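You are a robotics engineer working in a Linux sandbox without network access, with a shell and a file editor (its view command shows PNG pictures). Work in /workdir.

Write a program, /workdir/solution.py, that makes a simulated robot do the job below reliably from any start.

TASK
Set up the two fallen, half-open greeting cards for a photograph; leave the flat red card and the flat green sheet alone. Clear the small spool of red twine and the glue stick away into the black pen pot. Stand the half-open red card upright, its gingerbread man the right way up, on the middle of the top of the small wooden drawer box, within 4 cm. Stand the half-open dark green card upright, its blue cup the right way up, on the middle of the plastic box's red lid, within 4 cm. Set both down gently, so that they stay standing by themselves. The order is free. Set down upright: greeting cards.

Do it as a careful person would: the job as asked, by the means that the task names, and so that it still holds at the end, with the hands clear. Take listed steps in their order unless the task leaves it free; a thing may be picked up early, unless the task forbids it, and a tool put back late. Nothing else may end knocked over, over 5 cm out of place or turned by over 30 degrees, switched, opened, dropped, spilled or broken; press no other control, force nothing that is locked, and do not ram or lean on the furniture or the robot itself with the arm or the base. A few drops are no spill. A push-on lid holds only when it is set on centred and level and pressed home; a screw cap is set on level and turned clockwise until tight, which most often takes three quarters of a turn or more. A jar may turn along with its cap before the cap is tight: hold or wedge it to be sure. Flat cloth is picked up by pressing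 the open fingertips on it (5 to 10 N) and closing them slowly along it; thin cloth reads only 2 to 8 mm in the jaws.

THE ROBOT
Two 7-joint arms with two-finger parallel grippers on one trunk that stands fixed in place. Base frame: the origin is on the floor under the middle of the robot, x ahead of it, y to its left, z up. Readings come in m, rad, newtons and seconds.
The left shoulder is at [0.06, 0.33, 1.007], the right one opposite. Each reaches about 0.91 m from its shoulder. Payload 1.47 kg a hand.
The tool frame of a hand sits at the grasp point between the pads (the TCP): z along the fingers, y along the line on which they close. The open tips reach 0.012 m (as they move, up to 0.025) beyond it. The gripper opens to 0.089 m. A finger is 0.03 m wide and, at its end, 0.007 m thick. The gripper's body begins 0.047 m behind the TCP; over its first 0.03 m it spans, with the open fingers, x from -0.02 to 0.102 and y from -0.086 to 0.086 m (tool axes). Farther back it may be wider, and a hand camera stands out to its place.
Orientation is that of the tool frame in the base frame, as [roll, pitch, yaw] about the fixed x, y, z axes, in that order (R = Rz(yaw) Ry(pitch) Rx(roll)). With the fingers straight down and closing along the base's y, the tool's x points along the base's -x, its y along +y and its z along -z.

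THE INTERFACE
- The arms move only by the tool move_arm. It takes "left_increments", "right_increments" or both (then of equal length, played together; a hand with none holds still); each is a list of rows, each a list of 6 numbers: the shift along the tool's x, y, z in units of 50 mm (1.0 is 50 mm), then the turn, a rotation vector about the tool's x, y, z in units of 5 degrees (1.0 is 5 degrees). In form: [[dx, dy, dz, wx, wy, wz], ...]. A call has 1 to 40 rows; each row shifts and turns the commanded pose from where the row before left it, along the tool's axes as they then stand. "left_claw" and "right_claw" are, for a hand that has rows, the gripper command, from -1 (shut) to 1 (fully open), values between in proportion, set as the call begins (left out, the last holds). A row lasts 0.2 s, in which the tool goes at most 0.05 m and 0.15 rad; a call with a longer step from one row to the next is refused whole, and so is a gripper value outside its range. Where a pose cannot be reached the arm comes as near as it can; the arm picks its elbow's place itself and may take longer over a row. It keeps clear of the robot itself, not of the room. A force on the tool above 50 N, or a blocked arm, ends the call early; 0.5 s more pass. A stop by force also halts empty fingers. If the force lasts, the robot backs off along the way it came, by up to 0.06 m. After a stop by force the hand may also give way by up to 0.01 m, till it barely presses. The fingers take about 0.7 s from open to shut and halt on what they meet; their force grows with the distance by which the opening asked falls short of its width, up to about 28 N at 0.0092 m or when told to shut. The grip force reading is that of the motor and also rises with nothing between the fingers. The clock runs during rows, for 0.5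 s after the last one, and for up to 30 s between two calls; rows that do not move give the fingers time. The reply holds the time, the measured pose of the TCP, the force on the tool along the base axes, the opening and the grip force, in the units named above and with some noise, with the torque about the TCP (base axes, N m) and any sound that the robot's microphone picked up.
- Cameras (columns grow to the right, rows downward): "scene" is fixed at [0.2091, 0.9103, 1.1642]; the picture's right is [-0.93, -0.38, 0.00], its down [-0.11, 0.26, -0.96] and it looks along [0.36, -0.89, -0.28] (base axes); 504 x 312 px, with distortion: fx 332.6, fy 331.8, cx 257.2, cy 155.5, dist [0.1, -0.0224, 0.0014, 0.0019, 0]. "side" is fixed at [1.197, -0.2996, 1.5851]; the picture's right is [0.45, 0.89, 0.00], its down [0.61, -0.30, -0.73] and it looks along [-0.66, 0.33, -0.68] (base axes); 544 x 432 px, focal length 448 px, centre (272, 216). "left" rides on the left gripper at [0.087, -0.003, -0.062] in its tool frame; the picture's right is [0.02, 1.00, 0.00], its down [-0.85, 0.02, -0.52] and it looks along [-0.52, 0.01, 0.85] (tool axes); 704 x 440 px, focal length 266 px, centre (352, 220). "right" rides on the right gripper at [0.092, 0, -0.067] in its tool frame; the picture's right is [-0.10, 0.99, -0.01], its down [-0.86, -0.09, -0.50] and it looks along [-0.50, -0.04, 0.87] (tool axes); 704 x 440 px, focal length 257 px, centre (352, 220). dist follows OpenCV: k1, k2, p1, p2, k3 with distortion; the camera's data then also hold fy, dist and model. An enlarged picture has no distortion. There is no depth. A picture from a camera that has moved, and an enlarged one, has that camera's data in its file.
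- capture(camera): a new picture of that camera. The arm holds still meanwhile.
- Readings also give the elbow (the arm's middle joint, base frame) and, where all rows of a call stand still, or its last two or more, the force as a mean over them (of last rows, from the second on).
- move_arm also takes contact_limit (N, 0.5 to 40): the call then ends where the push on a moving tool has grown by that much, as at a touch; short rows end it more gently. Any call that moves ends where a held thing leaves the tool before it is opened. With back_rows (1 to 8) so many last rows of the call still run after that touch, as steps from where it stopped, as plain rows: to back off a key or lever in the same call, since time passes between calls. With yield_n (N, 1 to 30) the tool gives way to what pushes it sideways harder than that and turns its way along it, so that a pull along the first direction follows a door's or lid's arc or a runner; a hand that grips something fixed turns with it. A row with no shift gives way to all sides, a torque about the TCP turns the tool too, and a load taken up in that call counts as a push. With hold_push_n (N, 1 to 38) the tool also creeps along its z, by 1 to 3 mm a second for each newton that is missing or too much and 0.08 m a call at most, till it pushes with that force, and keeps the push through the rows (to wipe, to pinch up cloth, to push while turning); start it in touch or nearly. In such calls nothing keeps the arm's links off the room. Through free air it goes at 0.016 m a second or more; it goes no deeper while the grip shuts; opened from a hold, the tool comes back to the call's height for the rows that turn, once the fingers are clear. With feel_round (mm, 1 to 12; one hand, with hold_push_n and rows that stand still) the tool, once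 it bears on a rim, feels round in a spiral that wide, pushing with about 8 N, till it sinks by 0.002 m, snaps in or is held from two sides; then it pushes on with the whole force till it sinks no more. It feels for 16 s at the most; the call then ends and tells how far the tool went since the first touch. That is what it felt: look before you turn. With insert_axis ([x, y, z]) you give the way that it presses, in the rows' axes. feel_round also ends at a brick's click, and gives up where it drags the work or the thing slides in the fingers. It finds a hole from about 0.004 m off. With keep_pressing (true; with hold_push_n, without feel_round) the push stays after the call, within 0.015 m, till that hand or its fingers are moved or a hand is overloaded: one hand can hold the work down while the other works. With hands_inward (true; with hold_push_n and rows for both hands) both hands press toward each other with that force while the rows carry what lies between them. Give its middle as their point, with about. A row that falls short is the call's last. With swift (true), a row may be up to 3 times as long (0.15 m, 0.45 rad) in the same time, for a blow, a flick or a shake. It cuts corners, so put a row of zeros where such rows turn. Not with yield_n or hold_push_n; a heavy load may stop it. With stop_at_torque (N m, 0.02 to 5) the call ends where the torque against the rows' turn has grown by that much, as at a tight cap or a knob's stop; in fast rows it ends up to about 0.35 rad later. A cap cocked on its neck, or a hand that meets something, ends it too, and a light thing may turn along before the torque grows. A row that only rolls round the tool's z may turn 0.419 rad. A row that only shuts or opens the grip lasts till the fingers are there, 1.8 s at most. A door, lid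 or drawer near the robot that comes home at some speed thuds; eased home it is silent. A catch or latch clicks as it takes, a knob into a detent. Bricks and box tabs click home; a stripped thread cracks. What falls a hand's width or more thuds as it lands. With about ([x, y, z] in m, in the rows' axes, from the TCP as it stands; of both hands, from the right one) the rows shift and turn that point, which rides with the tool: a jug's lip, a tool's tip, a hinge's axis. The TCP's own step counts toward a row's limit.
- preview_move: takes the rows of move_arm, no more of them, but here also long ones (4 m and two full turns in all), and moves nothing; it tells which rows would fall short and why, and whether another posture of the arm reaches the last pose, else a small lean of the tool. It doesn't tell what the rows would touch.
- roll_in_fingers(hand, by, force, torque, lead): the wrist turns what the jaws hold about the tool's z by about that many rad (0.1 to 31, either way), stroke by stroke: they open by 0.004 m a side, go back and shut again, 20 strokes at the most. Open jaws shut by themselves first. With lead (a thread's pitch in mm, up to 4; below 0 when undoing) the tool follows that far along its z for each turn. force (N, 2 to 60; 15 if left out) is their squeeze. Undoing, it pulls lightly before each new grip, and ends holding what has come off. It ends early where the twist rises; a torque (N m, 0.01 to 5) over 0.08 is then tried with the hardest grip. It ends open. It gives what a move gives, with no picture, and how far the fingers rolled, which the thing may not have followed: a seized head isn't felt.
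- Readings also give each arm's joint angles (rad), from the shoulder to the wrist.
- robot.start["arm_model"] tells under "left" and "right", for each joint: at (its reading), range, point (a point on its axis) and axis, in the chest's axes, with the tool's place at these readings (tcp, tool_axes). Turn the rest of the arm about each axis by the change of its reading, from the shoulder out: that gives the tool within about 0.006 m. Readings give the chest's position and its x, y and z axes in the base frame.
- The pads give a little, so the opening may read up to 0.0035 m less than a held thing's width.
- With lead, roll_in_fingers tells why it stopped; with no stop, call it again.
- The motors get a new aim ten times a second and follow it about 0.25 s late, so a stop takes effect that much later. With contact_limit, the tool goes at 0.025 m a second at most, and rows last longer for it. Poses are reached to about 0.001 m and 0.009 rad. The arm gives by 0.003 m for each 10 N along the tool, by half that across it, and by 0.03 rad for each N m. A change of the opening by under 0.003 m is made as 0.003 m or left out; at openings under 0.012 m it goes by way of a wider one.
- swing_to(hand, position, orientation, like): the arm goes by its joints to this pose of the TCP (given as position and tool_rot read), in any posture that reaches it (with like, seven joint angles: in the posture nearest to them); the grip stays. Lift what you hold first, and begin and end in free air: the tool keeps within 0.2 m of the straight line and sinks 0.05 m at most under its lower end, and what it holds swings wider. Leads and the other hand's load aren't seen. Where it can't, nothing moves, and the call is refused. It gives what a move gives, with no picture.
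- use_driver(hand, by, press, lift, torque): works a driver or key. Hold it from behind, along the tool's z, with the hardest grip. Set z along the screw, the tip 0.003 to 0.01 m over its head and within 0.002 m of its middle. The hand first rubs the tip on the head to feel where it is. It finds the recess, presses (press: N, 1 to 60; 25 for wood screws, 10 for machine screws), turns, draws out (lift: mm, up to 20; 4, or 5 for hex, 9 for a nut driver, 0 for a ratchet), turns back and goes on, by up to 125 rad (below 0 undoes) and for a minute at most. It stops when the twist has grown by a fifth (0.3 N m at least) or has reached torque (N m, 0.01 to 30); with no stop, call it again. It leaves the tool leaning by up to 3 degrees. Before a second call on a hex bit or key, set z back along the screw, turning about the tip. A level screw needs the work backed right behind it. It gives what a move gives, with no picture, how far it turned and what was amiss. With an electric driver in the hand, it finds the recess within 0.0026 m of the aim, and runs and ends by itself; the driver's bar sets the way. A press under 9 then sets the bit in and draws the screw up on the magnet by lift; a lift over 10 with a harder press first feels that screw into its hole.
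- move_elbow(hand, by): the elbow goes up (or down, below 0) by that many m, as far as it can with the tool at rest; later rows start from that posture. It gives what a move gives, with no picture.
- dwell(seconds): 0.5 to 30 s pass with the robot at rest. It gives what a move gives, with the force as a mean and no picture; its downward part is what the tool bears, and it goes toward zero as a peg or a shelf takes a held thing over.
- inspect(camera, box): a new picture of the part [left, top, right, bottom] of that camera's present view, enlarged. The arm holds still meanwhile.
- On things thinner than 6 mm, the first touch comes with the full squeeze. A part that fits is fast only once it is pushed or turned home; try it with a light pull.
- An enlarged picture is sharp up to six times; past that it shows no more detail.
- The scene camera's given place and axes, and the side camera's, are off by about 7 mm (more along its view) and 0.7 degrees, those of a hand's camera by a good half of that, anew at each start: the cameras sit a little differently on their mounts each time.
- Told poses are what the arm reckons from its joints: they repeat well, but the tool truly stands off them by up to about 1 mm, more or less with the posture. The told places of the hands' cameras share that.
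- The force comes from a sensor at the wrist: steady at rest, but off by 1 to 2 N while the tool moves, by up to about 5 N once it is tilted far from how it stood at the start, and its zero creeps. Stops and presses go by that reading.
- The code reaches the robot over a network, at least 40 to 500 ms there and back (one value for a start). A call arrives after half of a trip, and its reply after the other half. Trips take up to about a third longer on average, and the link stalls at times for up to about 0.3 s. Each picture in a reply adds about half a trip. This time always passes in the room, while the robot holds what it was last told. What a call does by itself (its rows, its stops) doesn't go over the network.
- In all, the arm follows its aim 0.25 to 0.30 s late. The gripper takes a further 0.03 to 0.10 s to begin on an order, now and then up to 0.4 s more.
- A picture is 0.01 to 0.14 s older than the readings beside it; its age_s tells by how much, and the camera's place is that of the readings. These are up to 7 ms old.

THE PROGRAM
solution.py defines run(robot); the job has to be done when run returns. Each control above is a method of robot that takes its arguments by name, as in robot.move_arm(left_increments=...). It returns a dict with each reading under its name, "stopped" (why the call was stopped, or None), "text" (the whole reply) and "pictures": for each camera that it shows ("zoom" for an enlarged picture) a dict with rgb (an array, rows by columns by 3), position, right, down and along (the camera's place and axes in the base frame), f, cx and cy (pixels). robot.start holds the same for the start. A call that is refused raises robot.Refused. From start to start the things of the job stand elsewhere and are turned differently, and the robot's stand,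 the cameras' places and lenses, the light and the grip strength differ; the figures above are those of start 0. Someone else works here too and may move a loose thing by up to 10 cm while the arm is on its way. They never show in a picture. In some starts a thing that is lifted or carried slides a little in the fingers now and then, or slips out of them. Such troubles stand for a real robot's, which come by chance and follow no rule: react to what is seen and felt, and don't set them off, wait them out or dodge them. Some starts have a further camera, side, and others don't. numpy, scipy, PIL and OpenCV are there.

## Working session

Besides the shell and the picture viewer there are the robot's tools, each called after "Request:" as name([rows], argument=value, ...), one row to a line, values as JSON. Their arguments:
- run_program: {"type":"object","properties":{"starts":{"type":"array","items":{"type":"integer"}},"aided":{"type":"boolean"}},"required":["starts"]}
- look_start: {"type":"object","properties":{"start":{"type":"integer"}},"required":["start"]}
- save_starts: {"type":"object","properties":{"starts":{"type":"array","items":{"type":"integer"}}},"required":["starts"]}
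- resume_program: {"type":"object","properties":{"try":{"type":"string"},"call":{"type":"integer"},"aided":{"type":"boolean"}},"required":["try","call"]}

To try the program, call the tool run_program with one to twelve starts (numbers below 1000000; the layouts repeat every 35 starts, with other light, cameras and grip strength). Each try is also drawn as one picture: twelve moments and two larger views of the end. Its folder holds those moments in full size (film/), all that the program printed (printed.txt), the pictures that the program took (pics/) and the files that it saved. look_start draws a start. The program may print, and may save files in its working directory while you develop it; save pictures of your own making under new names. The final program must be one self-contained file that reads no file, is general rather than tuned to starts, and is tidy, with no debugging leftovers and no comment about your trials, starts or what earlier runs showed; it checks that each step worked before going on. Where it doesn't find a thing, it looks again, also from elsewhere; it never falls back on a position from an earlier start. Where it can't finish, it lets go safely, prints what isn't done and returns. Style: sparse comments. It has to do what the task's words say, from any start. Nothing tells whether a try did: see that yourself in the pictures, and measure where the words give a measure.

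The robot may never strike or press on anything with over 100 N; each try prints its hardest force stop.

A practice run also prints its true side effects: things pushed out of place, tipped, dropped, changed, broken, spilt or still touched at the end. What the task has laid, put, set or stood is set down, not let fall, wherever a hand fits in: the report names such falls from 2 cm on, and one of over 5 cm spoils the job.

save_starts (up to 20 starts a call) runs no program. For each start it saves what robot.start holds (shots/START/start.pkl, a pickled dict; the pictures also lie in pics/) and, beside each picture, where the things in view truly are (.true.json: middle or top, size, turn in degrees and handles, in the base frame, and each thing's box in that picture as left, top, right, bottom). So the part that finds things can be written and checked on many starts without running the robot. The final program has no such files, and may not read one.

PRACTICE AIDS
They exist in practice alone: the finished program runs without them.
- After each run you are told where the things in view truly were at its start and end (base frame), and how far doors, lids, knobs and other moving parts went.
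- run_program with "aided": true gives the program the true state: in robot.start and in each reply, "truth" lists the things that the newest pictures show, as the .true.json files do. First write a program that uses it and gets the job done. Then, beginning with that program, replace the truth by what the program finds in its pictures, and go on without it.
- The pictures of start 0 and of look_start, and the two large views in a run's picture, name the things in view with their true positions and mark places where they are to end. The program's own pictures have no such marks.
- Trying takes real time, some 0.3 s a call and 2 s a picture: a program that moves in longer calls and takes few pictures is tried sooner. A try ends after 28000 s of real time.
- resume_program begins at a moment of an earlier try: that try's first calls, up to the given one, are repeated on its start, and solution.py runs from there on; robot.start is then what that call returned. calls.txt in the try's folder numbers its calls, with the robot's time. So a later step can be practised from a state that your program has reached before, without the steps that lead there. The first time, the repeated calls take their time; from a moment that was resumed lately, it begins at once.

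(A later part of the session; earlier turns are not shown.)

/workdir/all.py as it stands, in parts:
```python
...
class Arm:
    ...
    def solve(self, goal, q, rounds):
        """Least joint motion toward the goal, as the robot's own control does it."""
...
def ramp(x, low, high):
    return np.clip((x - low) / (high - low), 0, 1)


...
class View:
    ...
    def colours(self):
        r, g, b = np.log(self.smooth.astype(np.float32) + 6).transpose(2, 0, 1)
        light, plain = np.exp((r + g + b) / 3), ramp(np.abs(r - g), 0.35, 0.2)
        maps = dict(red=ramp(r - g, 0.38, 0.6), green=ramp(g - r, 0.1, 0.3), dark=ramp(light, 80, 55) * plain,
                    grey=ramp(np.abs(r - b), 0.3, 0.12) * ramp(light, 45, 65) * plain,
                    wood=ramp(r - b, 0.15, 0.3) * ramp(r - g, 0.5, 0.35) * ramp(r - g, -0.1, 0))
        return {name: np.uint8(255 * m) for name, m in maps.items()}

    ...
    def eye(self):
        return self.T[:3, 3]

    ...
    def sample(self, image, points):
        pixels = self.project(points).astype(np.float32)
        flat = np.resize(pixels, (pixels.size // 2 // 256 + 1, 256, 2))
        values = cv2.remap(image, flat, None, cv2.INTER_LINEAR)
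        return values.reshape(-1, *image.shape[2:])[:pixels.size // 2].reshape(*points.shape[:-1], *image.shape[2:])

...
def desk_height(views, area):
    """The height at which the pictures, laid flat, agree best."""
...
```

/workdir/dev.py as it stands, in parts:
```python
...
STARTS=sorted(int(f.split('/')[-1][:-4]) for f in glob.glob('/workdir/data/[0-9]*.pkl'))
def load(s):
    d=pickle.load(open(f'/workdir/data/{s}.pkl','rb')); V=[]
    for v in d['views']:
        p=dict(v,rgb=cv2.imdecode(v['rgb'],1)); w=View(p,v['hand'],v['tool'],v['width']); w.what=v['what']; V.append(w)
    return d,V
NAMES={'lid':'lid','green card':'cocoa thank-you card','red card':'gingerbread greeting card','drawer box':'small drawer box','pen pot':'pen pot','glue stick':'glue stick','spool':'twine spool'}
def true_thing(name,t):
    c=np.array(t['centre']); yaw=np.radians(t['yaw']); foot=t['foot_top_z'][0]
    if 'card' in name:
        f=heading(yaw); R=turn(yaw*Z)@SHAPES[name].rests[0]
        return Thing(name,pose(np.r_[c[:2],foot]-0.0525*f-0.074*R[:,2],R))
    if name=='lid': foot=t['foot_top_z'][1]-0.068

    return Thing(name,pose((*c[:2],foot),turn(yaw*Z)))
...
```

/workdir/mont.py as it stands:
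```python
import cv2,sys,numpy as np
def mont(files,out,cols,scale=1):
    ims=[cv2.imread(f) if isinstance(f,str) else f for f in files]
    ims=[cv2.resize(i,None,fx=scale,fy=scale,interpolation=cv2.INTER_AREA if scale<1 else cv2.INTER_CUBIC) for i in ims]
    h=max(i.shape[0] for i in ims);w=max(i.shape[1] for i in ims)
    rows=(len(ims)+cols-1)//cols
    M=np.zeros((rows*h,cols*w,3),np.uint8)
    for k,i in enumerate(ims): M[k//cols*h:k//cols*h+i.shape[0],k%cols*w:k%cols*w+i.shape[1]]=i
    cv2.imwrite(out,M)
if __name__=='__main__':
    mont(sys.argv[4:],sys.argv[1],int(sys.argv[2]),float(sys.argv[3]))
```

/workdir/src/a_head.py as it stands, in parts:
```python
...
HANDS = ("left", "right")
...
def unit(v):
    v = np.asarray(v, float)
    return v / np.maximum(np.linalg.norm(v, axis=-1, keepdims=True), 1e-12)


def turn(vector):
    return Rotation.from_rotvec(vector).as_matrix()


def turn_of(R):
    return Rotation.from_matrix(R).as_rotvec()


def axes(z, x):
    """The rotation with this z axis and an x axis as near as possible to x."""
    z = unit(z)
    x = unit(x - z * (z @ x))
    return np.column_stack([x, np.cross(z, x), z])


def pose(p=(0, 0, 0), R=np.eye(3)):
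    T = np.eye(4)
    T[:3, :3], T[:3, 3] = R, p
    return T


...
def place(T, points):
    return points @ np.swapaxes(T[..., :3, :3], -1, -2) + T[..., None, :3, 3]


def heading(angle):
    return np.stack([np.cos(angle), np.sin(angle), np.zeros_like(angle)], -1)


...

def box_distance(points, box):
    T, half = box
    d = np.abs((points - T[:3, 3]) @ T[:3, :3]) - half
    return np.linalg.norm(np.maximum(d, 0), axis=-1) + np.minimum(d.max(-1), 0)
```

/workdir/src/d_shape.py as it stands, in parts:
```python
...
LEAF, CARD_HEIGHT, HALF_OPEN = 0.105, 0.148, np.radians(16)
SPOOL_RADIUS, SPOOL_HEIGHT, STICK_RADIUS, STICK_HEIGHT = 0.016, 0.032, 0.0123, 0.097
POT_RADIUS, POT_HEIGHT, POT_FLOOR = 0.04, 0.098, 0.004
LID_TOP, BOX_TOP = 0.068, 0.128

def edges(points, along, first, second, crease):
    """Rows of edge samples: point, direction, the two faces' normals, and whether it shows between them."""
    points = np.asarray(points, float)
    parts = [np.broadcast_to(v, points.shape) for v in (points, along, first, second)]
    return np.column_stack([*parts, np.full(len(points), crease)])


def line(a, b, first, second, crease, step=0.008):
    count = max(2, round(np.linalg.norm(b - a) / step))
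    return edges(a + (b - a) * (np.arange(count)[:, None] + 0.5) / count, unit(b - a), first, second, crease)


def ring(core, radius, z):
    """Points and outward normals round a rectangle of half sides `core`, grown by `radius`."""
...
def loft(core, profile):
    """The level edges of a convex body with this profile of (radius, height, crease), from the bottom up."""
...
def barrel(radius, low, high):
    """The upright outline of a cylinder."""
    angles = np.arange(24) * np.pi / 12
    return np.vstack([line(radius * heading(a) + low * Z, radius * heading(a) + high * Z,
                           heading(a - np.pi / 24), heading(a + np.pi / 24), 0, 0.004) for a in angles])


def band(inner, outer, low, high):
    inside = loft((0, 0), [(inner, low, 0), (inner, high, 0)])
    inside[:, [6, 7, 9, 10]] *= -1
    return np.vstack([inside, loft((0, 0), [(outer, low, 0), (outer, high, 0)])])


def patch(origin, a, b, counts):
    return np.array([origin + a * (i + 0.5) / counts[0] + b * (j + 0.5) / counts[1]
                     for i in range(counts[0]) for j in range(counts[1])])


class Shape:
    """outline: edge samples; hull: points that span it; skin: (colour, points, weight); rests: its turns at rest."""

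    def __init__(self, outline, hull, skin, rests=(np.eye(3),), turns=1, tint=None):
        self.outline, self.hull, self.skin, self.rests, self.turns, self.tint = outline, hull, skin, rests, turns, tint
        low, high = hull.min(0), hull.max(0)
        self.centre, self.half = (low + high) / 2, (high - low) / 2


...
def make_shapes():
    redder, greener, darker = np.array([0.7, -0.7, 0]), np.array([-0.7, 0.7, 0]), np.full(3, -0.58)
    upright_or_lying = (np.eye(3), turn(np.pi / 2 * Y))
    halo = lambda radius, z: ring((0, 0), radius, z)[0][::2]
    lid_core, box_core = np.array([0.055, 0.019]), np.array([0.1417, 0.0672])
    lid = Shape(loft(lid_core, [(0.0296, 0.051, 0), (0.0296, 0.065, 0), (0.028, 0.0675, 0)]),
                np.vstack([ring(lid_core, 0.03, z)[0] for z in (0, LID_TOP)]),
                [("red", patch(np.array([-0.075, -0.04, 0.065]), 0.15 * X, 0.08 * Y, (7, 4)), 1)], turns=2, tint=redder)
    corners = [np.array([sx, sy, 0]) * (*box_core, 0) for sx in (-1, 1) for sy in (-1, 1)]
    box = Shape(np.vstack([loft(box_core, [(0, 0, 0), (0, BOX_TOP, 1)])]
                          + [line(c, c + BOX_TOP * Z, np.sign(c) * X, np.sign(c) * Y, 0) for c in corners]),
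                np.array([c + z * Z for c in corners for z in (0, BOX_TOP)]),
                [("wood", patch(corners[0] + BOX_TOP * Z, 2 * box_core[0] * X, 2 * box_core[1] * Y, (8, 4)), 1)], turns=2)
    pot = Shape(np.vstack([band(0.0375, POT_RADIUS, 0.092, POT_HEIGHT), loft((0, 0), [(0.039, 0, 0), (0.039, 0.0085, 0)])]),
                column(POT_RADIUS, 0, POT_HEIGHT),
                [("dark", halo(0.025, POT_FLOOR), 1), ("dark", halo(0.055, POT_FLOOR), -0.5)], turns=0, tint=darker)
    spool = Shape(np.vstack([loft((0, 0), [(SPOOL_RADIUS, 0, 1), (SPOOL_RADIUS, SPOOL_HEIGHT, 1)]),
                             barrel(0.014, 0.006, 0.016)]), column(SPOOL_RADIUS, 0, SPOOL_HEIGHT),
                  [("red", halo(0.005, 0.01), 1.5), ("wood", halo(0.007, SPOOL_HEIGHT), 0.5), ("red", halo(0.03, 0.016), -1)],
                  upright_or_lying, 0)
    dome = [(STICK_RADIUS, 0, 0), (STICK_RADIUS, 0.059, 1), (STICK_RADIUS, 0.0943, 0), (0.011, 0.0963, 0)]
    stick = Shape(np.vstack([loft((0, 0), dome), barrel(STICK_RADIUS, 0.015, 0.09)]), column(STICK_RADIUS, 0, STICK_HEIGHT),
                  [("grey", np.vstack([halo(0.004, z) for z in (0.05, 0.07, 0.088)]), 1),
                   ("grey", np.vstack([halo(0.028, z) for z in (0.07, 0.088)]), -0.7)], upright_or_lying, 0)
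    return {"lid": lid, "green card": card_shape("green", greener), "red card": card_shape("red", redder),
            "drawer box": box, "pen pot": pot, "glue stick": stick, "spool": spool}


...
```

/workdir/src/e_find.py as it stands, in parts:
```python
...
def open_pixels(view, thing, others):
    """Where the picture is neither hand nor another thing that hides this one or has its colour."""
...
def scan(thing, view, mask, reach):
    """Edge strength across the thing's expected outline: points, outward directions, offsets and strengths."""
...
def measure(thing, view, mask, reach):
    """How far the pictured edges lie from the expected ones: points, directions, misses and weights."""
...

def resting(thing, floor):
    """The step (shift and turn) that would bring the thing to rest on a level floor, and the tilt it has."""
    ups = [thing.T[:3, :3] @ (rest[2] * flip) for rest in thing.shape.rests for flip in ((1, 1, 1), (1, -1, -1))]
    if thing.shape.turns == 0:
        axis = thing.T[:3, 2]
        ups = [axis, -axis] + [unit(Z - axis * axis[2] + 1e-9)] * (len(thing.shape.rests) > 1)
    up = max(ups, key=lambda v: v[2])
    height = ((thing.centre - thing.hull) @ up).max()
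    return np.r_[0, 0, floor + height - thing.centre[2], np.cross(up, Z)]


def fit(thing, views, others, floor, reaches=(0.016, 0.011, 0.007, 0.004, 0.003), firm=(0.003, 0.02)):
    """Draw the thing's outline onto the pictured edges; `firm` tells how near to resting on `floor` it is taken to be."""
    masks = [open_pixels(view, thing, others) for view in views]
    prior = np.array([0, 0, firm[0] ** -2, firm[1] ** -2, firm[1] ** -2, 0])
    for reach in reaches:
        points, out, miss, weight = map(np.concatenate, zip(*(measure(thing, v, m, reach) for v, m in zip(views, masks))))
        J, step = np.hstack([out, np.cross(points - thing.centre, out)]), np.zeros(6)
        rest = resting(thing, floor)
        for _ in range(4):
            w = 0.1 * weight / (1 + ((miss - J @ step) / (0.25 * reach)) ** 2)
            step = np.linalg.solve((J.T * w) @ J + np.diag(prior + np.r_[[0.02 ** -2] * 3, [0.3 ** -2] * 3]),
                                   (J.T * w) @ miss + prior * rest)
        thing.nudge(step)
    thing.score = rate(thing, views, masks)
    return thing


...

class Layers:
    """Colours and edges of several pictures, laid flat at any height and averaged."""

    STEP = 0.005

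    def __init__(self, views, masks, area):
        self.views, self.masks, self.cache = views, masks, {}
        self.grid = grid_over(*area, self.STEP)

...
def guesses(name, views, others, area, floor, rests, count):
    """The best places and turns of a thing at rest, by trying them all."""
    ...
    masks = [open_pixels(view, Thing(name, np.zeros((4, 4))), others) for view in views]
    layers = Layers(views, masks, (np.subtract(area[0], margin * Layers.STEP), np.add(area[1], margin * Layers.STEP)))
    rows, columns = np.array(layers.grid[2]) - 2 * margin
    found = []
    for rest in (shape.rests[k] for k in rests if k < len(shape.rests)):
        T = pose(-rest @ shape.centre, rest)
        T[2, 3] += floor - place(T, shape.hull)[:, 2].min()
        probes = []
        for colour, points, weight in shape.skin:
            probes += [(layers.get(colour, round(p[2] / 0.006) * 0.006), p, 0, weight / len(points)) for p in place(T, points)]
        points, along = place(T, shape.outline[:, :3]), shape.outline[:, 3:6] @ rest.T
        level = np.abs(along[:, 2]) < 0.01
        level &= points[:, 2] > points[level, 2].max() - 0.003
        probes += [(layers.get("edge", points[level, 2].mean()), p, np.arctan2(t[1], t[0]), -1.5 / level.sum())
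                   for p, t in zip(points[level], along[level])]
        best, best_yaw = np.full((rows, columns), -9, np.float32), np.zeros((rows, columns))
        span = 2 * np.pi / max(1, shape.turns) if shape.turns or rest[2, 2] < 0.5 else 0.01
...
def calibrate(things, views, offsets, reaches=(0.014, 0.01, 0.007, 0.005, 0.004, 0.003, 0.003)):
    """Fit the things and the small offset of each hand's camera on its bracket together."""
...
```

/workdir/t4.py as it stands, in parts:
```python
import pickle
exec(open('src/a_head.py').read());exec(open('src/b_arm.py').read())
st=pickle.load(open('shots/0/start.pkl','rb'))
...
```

```bash
cd /workdir; python3 - <<'E'
s=open('src/d_shape.py').read()
a=s.index('class Shape')
s=s[:a]+'''def circle(radius, z):
    return ring((0, 0), radius, z)[0][::2]


def coat(colour, points, weight=1.0, facing=(0, 0, 0)):
    """Points that show a colour (a weight below 0: that don't), seen from where they face or from anywhere."""
    return colour, points, weight, np.broadcast_to(facing, points.shape)


class Shape:
    """rests: how it can lie still; turns: its symmetry about z (0: round); tint: its colour against others."""

    def __init__(self, outline, hull, skin, rests=(np.eye(3),), turns=1, tint=None):
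        self.outline, self.hull, self.skin, self.rests, self.turns, self.tint = outline, hull, skin, rests, turns, tint
        low, high = hull.min(0), hull.max(0)
        self.centre, self.half = (low + high) / 2, (high - low) / 2
        self.solids, self.body = [(pose(self.centre), self.half, turns == 0)], hull


def leaf(side):
    """Direction from the fold and outward normal of the front (-1) or back (1) leaf. The card's z is its up."""
    along = heading(side * HALF_OPEN)
    return along, side * np.cross(Z, along)


def card_shape(colour, tint):
    top, outline, skin, solids = CARD_HEIGHT * Z, [], [], []
    for side in (-1, 1):
        along, normal = leaf(side)
        end = LEAF * along
        outline += [line(0 * Z, end, normal, -Z, 1), line(top, top + end, normal, Z, 1), line(end, end + top, normal, X, 1)]
        skin.append(patch(0 * Z, end, top, (5, 6)))
        solids.append((pose((end + top) / 2, axes(Z, along)), np.array([LEAF, 0.001, CARD_HEIGHT]) / 2, False))
    outline.append(line(0 * Z, top, leaf(-1)[1], leaf(1)[1], 0))
    hull = np.array([p + z for p in (0 * Z, LEAF * leaf(-1)[0], LEAF * leaf(1)[0]) for z in (0 * Z, top)])
    lying = np.array([leaf(-1)[0], -Z, -leaf(-1)[1]])
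    shape = Shape(np.vstack(outline), hull, [coat(colour, np.vstack(skin))], (lying, np.eye(3), turn(np.pi / 2 * Y)), 1, tint)
    shape.solids, shape.body = solids, np.vstack([hull, shape.outline[::3, :3], *skin])
    return shape


def round_shape(radius, height, outline, skin, **more):
    shape = Shape(np.vstack(outline), np.vstack([ring((0, 0), radius, z)[0] for z in (0, height)]), skin, turns=0, **more)
    shape.body = np.vstack([circle(radius, z) for z in np.linspace(0, height, round(height / 0.016) + 1)])
    return shape


def make_shapes():
    redder, greener, darker = np.array([0.7, -0.7, 0]), np.array([-0.7, 0.7, 0]), np.full(3, -0.58)
    either = np.eye(3), turn(np.pi / 2 * Y)
    core = 0.055, 0.019
    lid = Shape(loft(core, [(0.0296, 0.051, 0), (0.0296, 0.065, 0), (0.028, 0.0675, 0)]),
                np.vstack([ring(core, 0.03, z)[0] for z in (0, LID_TOP)]),
                [coat("red", patch(np.array([-0.075, -0.04, LID_FLOOR]), 0.15 * X, 0.08 * Y, (7, 4)))], turns=2, tint=redder)
    a, b = core = 0.1417, 0.0672
    corners = [np.array([x, y, 0]) for x in (-a, a) for y in (-b, b)]
    box = Shape(np.vstack([loft(core, [(0, 0, 0), (0, BOX_TOP, 1)])]
                          + [line(c, c + BOX_TOP * Z, np.sign(c) * X, np.sign(c) * Y, 0) for c in corners]),
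                np.array([c + z * Z for c in corners for z in (0, BOX_TOP)]),
                [coat("wood", patch(corners[0] + BOX_TOP * Z, 2 * a * X, 2 * b * Y, (8, 4)))], turns=2)
    box.solids.append((pose(0.055 * Z), np.array([0.105, b + 0.022, 0.045]), False))  # the knobs
    pot = round_shape(POT_RADIUS, POT_HEIGHT, [band(POT_BORE, POT_RADIUS, 0.0915, POT_HEIGHT),
                                               loft((0, 0), [(0.0398, 0, 0), (0.0398, 0.009, 0)])],
                      [coat("dark", circle(0.03, POT_FLOOR)), coat("dark", circle(0.055, POT_FLOOR), -0.5)], tint=darker)
    r, h = SPOOL_RADIUS, SPOOL_HEIGHT
    twine = np.vstack([circle(0.013, z) for z in (0.009, 0.016)])
    ends = np.vstack([circle(0.008, z)[::2] for z in (0, h)])
    spool = round_shape(r, h, [loft((0, 0), [(r, 0, 1), (r, h, 1)]), barrel(0.014, 0.006, 0.016)],
                        [coat("red", twine, 1.5, unit(twine * (1, 1, 0))), coat("wood", ends, 0.8, unit((ends - h / 2) * Z)),
                         coat("red", circle(0.03, h / 2), -1)], rests=either)
    r, h = STICK_RADIUS, STICK_HEIGHT
    stick = round_shape(r, h, [loft((0, 0), [(r, 0, 0), (r, 0.059, 1), (r, 0.0943, 0), (0.011, 0.0963, 0)]),
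                               barrel(r, 0.015, 0.09)],
                        [coat("grey", np.vstack([circle(0.004, z) for z in (0.05, 0.07, 0.088)])),
                         coat("grey", np.vstack([circle(0.028, z) for z in (0.07, 0.088)]), -0.7)], rests=either)
    return {"lid": lid, "green card": card_shape("green", greener), "red card": card_shape("red", redder),
            "drawer box": box, "pen pot": pot, "glue stick": stick, "spool": spool}


SHAPES = make_shapes()


class Thing:
    def __init__(self, name, T):
        self.name, self.shape, self.T, self.score = name, SHAPES[name], np.array(T), 0.0

    @property
    def hull(self):
        return place(self.T, self.shape.hull)

    @property
    def centre(self):
        return place(self.T, self.shape.centre[None])[0]

    def nudge(self, step):
        R, centre = turn(step[3:]), self.centre
        self.T = pose(centre + step[:3] - R @ centre, R) @ self.T

    def step_to(self, other):
        return np.r_[other.centre - self.centre, turn_of(other.T[:3, :3] @ self.T[:3, :3].T)]

    def distance(self, points):
        return np.min([solid_distance(points, self.T @ T, half, rounded) for T, half, rounded in self.shape.solids], 0)
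'''
s=s.replace("POT_RADIUS, POT_HEIGHT, POT_FLOOR = 0.04, 0.098, 0.004\nLID_TOP, BOX_TOP = 0.068, 0.128","POT_RADIUS, POT_BORE, POT_HEIGHT, POT_FLOOR = 0.0404, 0.037, 0.098, 0.004\nLID_TOP, LID_FLOOR, BOX_TOP = 0.068, 0.064, 0.128")
open('src/d_shape.py','w').write(s)

s=open('src/a_head.py').read()
a=s.index('def box_distance')
s=s[:a]+'''def solid_distance(points, T, half, rounded):
    """From points to a box, or to a cylinder along its z; below 0 inside."""
    d = np.abs((points - T[:3, 3]) @ T[:3, :3])
    d = np.stack([np.hypot(d[..., 0], d[..., 1]), d[..., 2]], -1) - half[1:] if rounded else d - half
    return np.linalg.norm(np.maximum(d, 0), axis=-1) + np.minimum(d.max(-1), 0)
'''
open('src/a_head.py','w').write(s)

s=open('src/e_find.py').read()
a=s.index('def fit('); b=s.index('class Layers')
s=s[:a]+'''WIDE, NARROW = (0.016, 0.011, 0.007, 0.004, 0.003), (0.007, 0.005, 0.003, 0.002)


def fit(thing, views, others, play, floor=None, frame=np.eye(3), reaches=WIDE):
    """A copy of the thing with its outline drawn onto the pictured edges.

    play: how far it may well shift and turn, in the axes of `frame`, from where it is or from rest on `floor`.
    """
    new, masks = Thing(thing.name, thing.T), [open_pixels(view, thing, others) for view in views]
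    both = np.kron(np.eye(2), frame)
    prior = both @ np.diag(np.array(play) ** -2.0) @ both.T
    for reach in reaches:
        points, out, miss, weight = map(np.concatenate, zip(*(measure(new, v, m, reach) for v, m in zip(views, masks))))
        J, step = np.hstack([out, np.cross(points - new.centre, out)]), np.zeros(6)
        aim = new.step_to(thing) if floor is None else resting(new, floor)
        for _ in range(4):
            w = 0.1 * weight / (1 + ((miss - J @ step) / (0.25 * reach)) ** 2)
            step = np.linalg.solve((J.T * w) @ J + prior, (J.T * w) @ miss + prior @ aim)
        new.nudge(step)
    new.score = rate(new, views, masks)
    return new


def rate(thing, views, masks):
    """0 to 1: how well outline and colours agree with the pictures."""
    support, count, tones = 0.0, 8.0, np.zeros((len(thing.shape.skin), 2))
    for view, mask in zip(views, masks):
        scanned = scan(thing, view, mask, 0.005)
        if scanned is not None:
            strength = scanned[3]
            on, around = strength[:, 6:9].max(1), np.median(strength, axis=1)
            support += np.maximum(0, (on - around) / (on + around + 0.04)).sum()
            count += len(on)
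        for k, (colour, points, _, facing) in enumerate(thing.shape.skin):
            points = place(thing.T, points)
            towards = (unit(view.eye - points) * (facing @ thing.T[:3, :3].T)).sum(1)
            seen = view.sample(mask, points) * np.where(facing.any(1), towards > 0.35, 1.0)
            tones[k] += seen @ view.sample(view.colours[colour], points) / 255, seen.sum()
    shares = (tones[:, 0] + 0.4) / (tones[:, 1] + 1)
    thing.parts = support / count, shares
    tone = [ramp(s, 0.1, 0.6) if coat[2] > 0 else 1 + 0.5 * coat[2] * s for s, coat in zip(shares, thing.shape.skin)]
    return support / count * np.prod(tone)


'''+s[b:]
s=s.replace("for colour, points, weight in shape.skin:","for colour, points, weight, _ in shape.skin:")
s=s.replace('''def resting(thing, floor):
    """The step (shift and turn) that would bring the thing to rest on a level floor, and the tilt it has."""''','''def resting(thing, floor):
    """The step (shift and turn) that would bring the thing to rest on a level floor."""''')
open('src/e_find.py','w').write(s)
E
cat > t8.py <<'E'
from dev import *
area=(np.array([0.0,-0.95]),np.array([1.0,0.95]))
for s in [int(a) for a in sys.argv[1:]] or STARTS:
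    d,V=load(s); S=[v for v in V if not v.what]; t0=time.time()
    z=desk_height(S,area); known=[]; line=''
    for n in SHAPES:
        if n=='glue stick':
            off={h:np.eye(4) for h in HANDS}; calibrate(known,S,off)
            for v in V: v.T=v.told@off[v.hand]
            z=np.median([k.hull[:,2].min() for k in known if k.name!='pen pot'])
        small=n in('glue stick','spool')
        G=guesses(n,S,known,area,z,[0],8 if small else 4); tt=true_thing(n,d['truth'][NAMES[n]])
        play=(0.02,0.02,0.002 if small else 0.01,*[0.2 if 'card' in n else 0.01]*2,0.3)
        G=[fit(g,S,known,play,z,reaches=NARROW if small else WIDE) for g in G]; b=max(G,key=lambda g:g.score); 
        ok=[np.linalg.norm(g.centre-tt.centre)<0.02 for g in G]
        line+=' %s %s %.2f/%.2f'%(n[:3],ok.index(True) if any(ok) else '-',max([g.score for g,o in zip(G,ok) if o]+[0]),max([g.score for g,o in zip(G,ok) if not o]+[0]))
        Zs=[v for v in V if v.what==NAMES[n]]
        if small and Zs: line+=' z'+','.join('%.2f'%fit(tt,[v],known,(0.01,0.01,0.002,0.01,0.01,0.3),reaches=NARROW).score for v in Zs[:3])
        known.append(b)
    print('%2d'%s,'%.0fs'%(time.time()-t0),'dz %.1f'%(1e3*(z-d['truth']['glue stick']['foot_top_z'][0])),line)
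E
python3 t8.py
```

```text
 0 5s dz 2.1  lid 0 0.48/0.20 gre 0 0.52/0.32 red 0 0.48/0.44 dra 0 0.35/0.21 pen 0 0.54/0.32 glu 0 0.42/0.25 z0.55 spo 0 0.42/0.10 z0.29,0.51
 1 5s dz -1.9  lid 0 0.35/0.17 gre 0 0.36/0.23 red 0 0.35/0.31 dra 0 0.28/0.15 pen 0 0.63/0.29 glu 0 0.38/0.21 z0.57,0.62,0.35 spo - 0.00/0.10 z0.34,0.29,0.20
 4 5s dz -1.1  lid 0 0.54/0.26 gre 0 0.42/0.27 red 0 0.57/0.23 dra 0 0.33/0.18 pen 0 0.63/0.29 glu 0 0.47/0.18 z0.53,0.47,0.60 spo 0 0.42/0.20 z0.42,0.46,0.33
 5 5s dz -1.9  lid 0 0.46/0.22 gre 0 0.37/0.27 red 0 0.55/0.12 dra 0 0.24/0.18 pen 0 0.46/0.35 glu 0 0.49/0.21 spo 0 0.46/0.00 z0.32
 7 5s dz 1.1  lid 0 0.53/0.26 gre 0 0.54/0.31 red 0 0.60/0.14 dra 0 0.37/0.20 pen 0 0.68/0.38 glu 0 0.38/0.21 z0.41,0.57,0.54 spo 0 0.48/0.24 z0.53,0.51,0.54
 9 5s dz -0.5  lid 0 0.47/0.22 gre 0 0.46/0.00 red 0 0.58/0.43 dra 0 0.37/0.18 pen 0 0.68/0.27 glu 0 0.51/0.24 z0.60,0.63 spo 1 0.43/0.14 z0.47,0.47,0.55
12 5s dz 0.6  lid 0 0.62/0.24 gre 0 0.58/0.36 red 0 0.67/0.25 dra 0 0.41/0.25 pen 0 0.74/0.36 glu 0 0.46/0.28 z0.58 spo 0 0.50/0.11 z0.30,0.34
15 5s dz -0.3  lid 0 0.48/0.30 gre 0 0.46/0.29 red 0 0.54/0.23 dra 0 0.30/0.17 pen 0 0.59/0.33 glu 0 0.44/0.23 z0.51,0.51,0.53 spo 0 0.46/0.16 z0.46,0.31,0.44
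18 5s dz -1.2  lid 0 0.38/0.35 gre 0 0.31/0.25 red 0 0.50/0.24 dra 0 0.28/0.19 pen 0 0.54/0.40 glu 0 0.51/0.22 spo 0 0.50/0.16 z0.31,0.55,0.57
21 5s dz 0.7  lid 0 0.49/0.25 gre 0 0.44/0.28 red 0 0.58/0.23 dra 0 0.32/0.17 pen 0 0.66/0.35 glu 0 0.41/0.18 z0.45,0.59,0.56 spo 0 0.45/0.14 z0.54,0.30,0.50
24 5s dz -1.3  lid 0 0.52/0.24 gre 0 0.48/0.29 red 0 0.54/0.21 dra 0 0.27/0.27 pen 0 0.54/0.31 glu 0 0.39/0.23 z0.53,0.52 spo 0 0.41/0.20 z0.49,0.48
30 5s dz -1.6  lid 0 0.56/0.22 gre 0 0.52/0.34 red 0 0.65/0.11 dra 0 0.38/0.20 pen 0 0.69/0.34 glu 0 0.43/0.28 z0.57,0.54,0.58 spo 0 0.56/0.08 z0.37,0.54,0.56
33 5s dz 1.8  lid 0 0.53/0.26 gre 0 0.50/0.26 red 0 0.54/0.59 dra 0 0.36/0.19 pen 0 0.64/0.41 glu 0 0.44/0.21 z0.52 spo 0 0.40/0.17
34 5s dz -3.0  lid 0 0.60/0.29 gre 0 0.56/0.30 red 2 0.65/0.34 dra 0 0.42/0.21 pen 0 0.70/0.30 glu 0 0.50/0.18 z0.43,0.58,0.61 spo 1 0.45/0.09 z0.44,0.44
```

```bash
cd /workdir; cat > t8.py <<'E'
from dev import *
area=(np.array([0.0,-0.95]),np.array([1.0,0.95]))
for s in [int(a) for a in sys.argv[1:]] or STARTS:
    d,V=load(s); S=[v for v in V if not v.what]; t0=time.time()
    z=desk_height(S,area); off={h:np.eye(4) for h in HANDS}
    for rnd in (0,1):
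      known=[]; line=''
      for n in list(SHAPES)[:7 if rnd else 5]:
        small=n in('glue stick','spool')
        G=guesses(n,S,known,area,z,[0],8 if small else 4); tt=true_thing(n,d['truth'][NAMES[n]])
        play=(0.02,0.02,0.002 if rnd else 0.01,*[0.2 if 'card' in n else 0.01]*2,0.3)
        G=[fit(g,S,known,play,z,reaches=NARROW if small else WIDE) for g in G]
        for g in G: g.score*=np.exp(-0.5*((g.hull[:,2].min()-z)/(0.01 if rnd else 0.02))**4)
        b=max(G,key=lambda g:g.score); 
        ok=[np.linalg.norm(g.centre-tt.centre)<0.02 for g in G]
        T=max([g.score for g,o in zip(G,ok) if o]+[0]); F=max([g for g,o in zip(G,ok) if not o],key=lambda g:g.score)
        line+=' %s %.2f/%.2f'%(n[:3],T,F.score)
        if F.score>0.7*T: line+='(%s z%d t%d)'%(np.round((F.centre-tt.centre)[:2],2),1e3*(F.hull[:,2].min()-z),np.degrees(np.linalg.norm(resting(F,z)[3:])))
        known.append(b)
      if not rnd:
        calibrate(known,S,off); z=np.median([k.hull[:,2].min() for k in known if k.name!='pen pot'])
      print('%2d'%s,line)
E
python3 t8.py 0 1 5 18 24 33 34
```

```text
 0  lid 0.48/0.20 gre 0.52/0.32 red 0.48/0.44([0.11 0.71] z-6 t2) dra 0.35/0.21 pen 0.54/0.32
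 0  lid 0.59/0.23 gre 0.57/0.35 red 0.62/0.28 dra 0.42/0.21 pen 0.64/0.35 glu 0.42/0.25 spo 0.42/0.10
 1  lid 0.35/0.17 gre 0.35/0.22 red 0.34/0.31([0.27 0.67] z-5 t4) dra 0.28/0.15 pen 0.63/0.29
 1  lid 0.50/0.20 gre 0.47/0.27 red 0.24/0.32([0.28 0.7 ] z-4 t3) dra 0.38/0.20 pen 0.67/0.36 glu 0.37/0.21 spo 0.00/0.15([0.14 0.73] z0 t0)
 5  lid 0.46/0.22 gre 0.36/0.27([0.22 0.09] z-3 t3) red 0.55/0.12 dra 0.24/0.18([-0.09 -0.11] z-4 t0) pen 0.46/0.35([-0.02  0.1 ] z0 t0)
 5  lid 0.63/0.20 gre 0.54/0.31 red 0.68/0.07 dra 0.41/0.23 pen 0.63/0.35 glu 0.49/0.21 spo 0.46/0.00
18  lid 0.38/0.35([0.07 0.87] z0 t0) gre 0.31/0.21 red 0.50/0.24 dra 0.28/0.19 pen 0.54/0.40([0.09 0.47] z0 t0)
18  lid 0.62/0.33 gre 0.58/0.36 red 0.70/0.25 dra 0.43/0.29 pen 0.73/0.43 glu 0.51/0.22 spo 0.50/0.16
24  lid 0.52/0.24 gre 0.47/0.29 red 0.54/0.21 dra 0.27/0.27([-0.43  0.23] z0 t0) pen 0.54/0.31
24  lid 0.62/0.29 gre 0.57/0.08 red 0.62/0.25 dra 0.42/0.22 pen 0.71/0.30 glu 0.39/0.23 spo 0.41/0.20
33  lid 0.53/0.26 gre 0.50/0.26 red 0.54/0.58([0.29 0.65] z-7 t1) dra 0.36/0.19 pen 0.64/0.41
33  lid 0.63/0.23 gre 0.58/0.29 red 0.64/0.62([0.3  0.65] z-1 t1) dra 0.45/0.24 pen 0.74/0.32 glu 0.46/0.21 spo 0.44/0.16
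34  lid 0.60/0.29 gre 0.55/0.30 red 0.63/0.34 dra 0.42/0.21 pen 0.70/0.30
34  lid 0.64/0.29 gre 0.59/0.34 red 0.66/0.34 dra 0.46/0.27 pen 0.69/0.32 glu 0.50/0.18 spo 0.45/0.09
```

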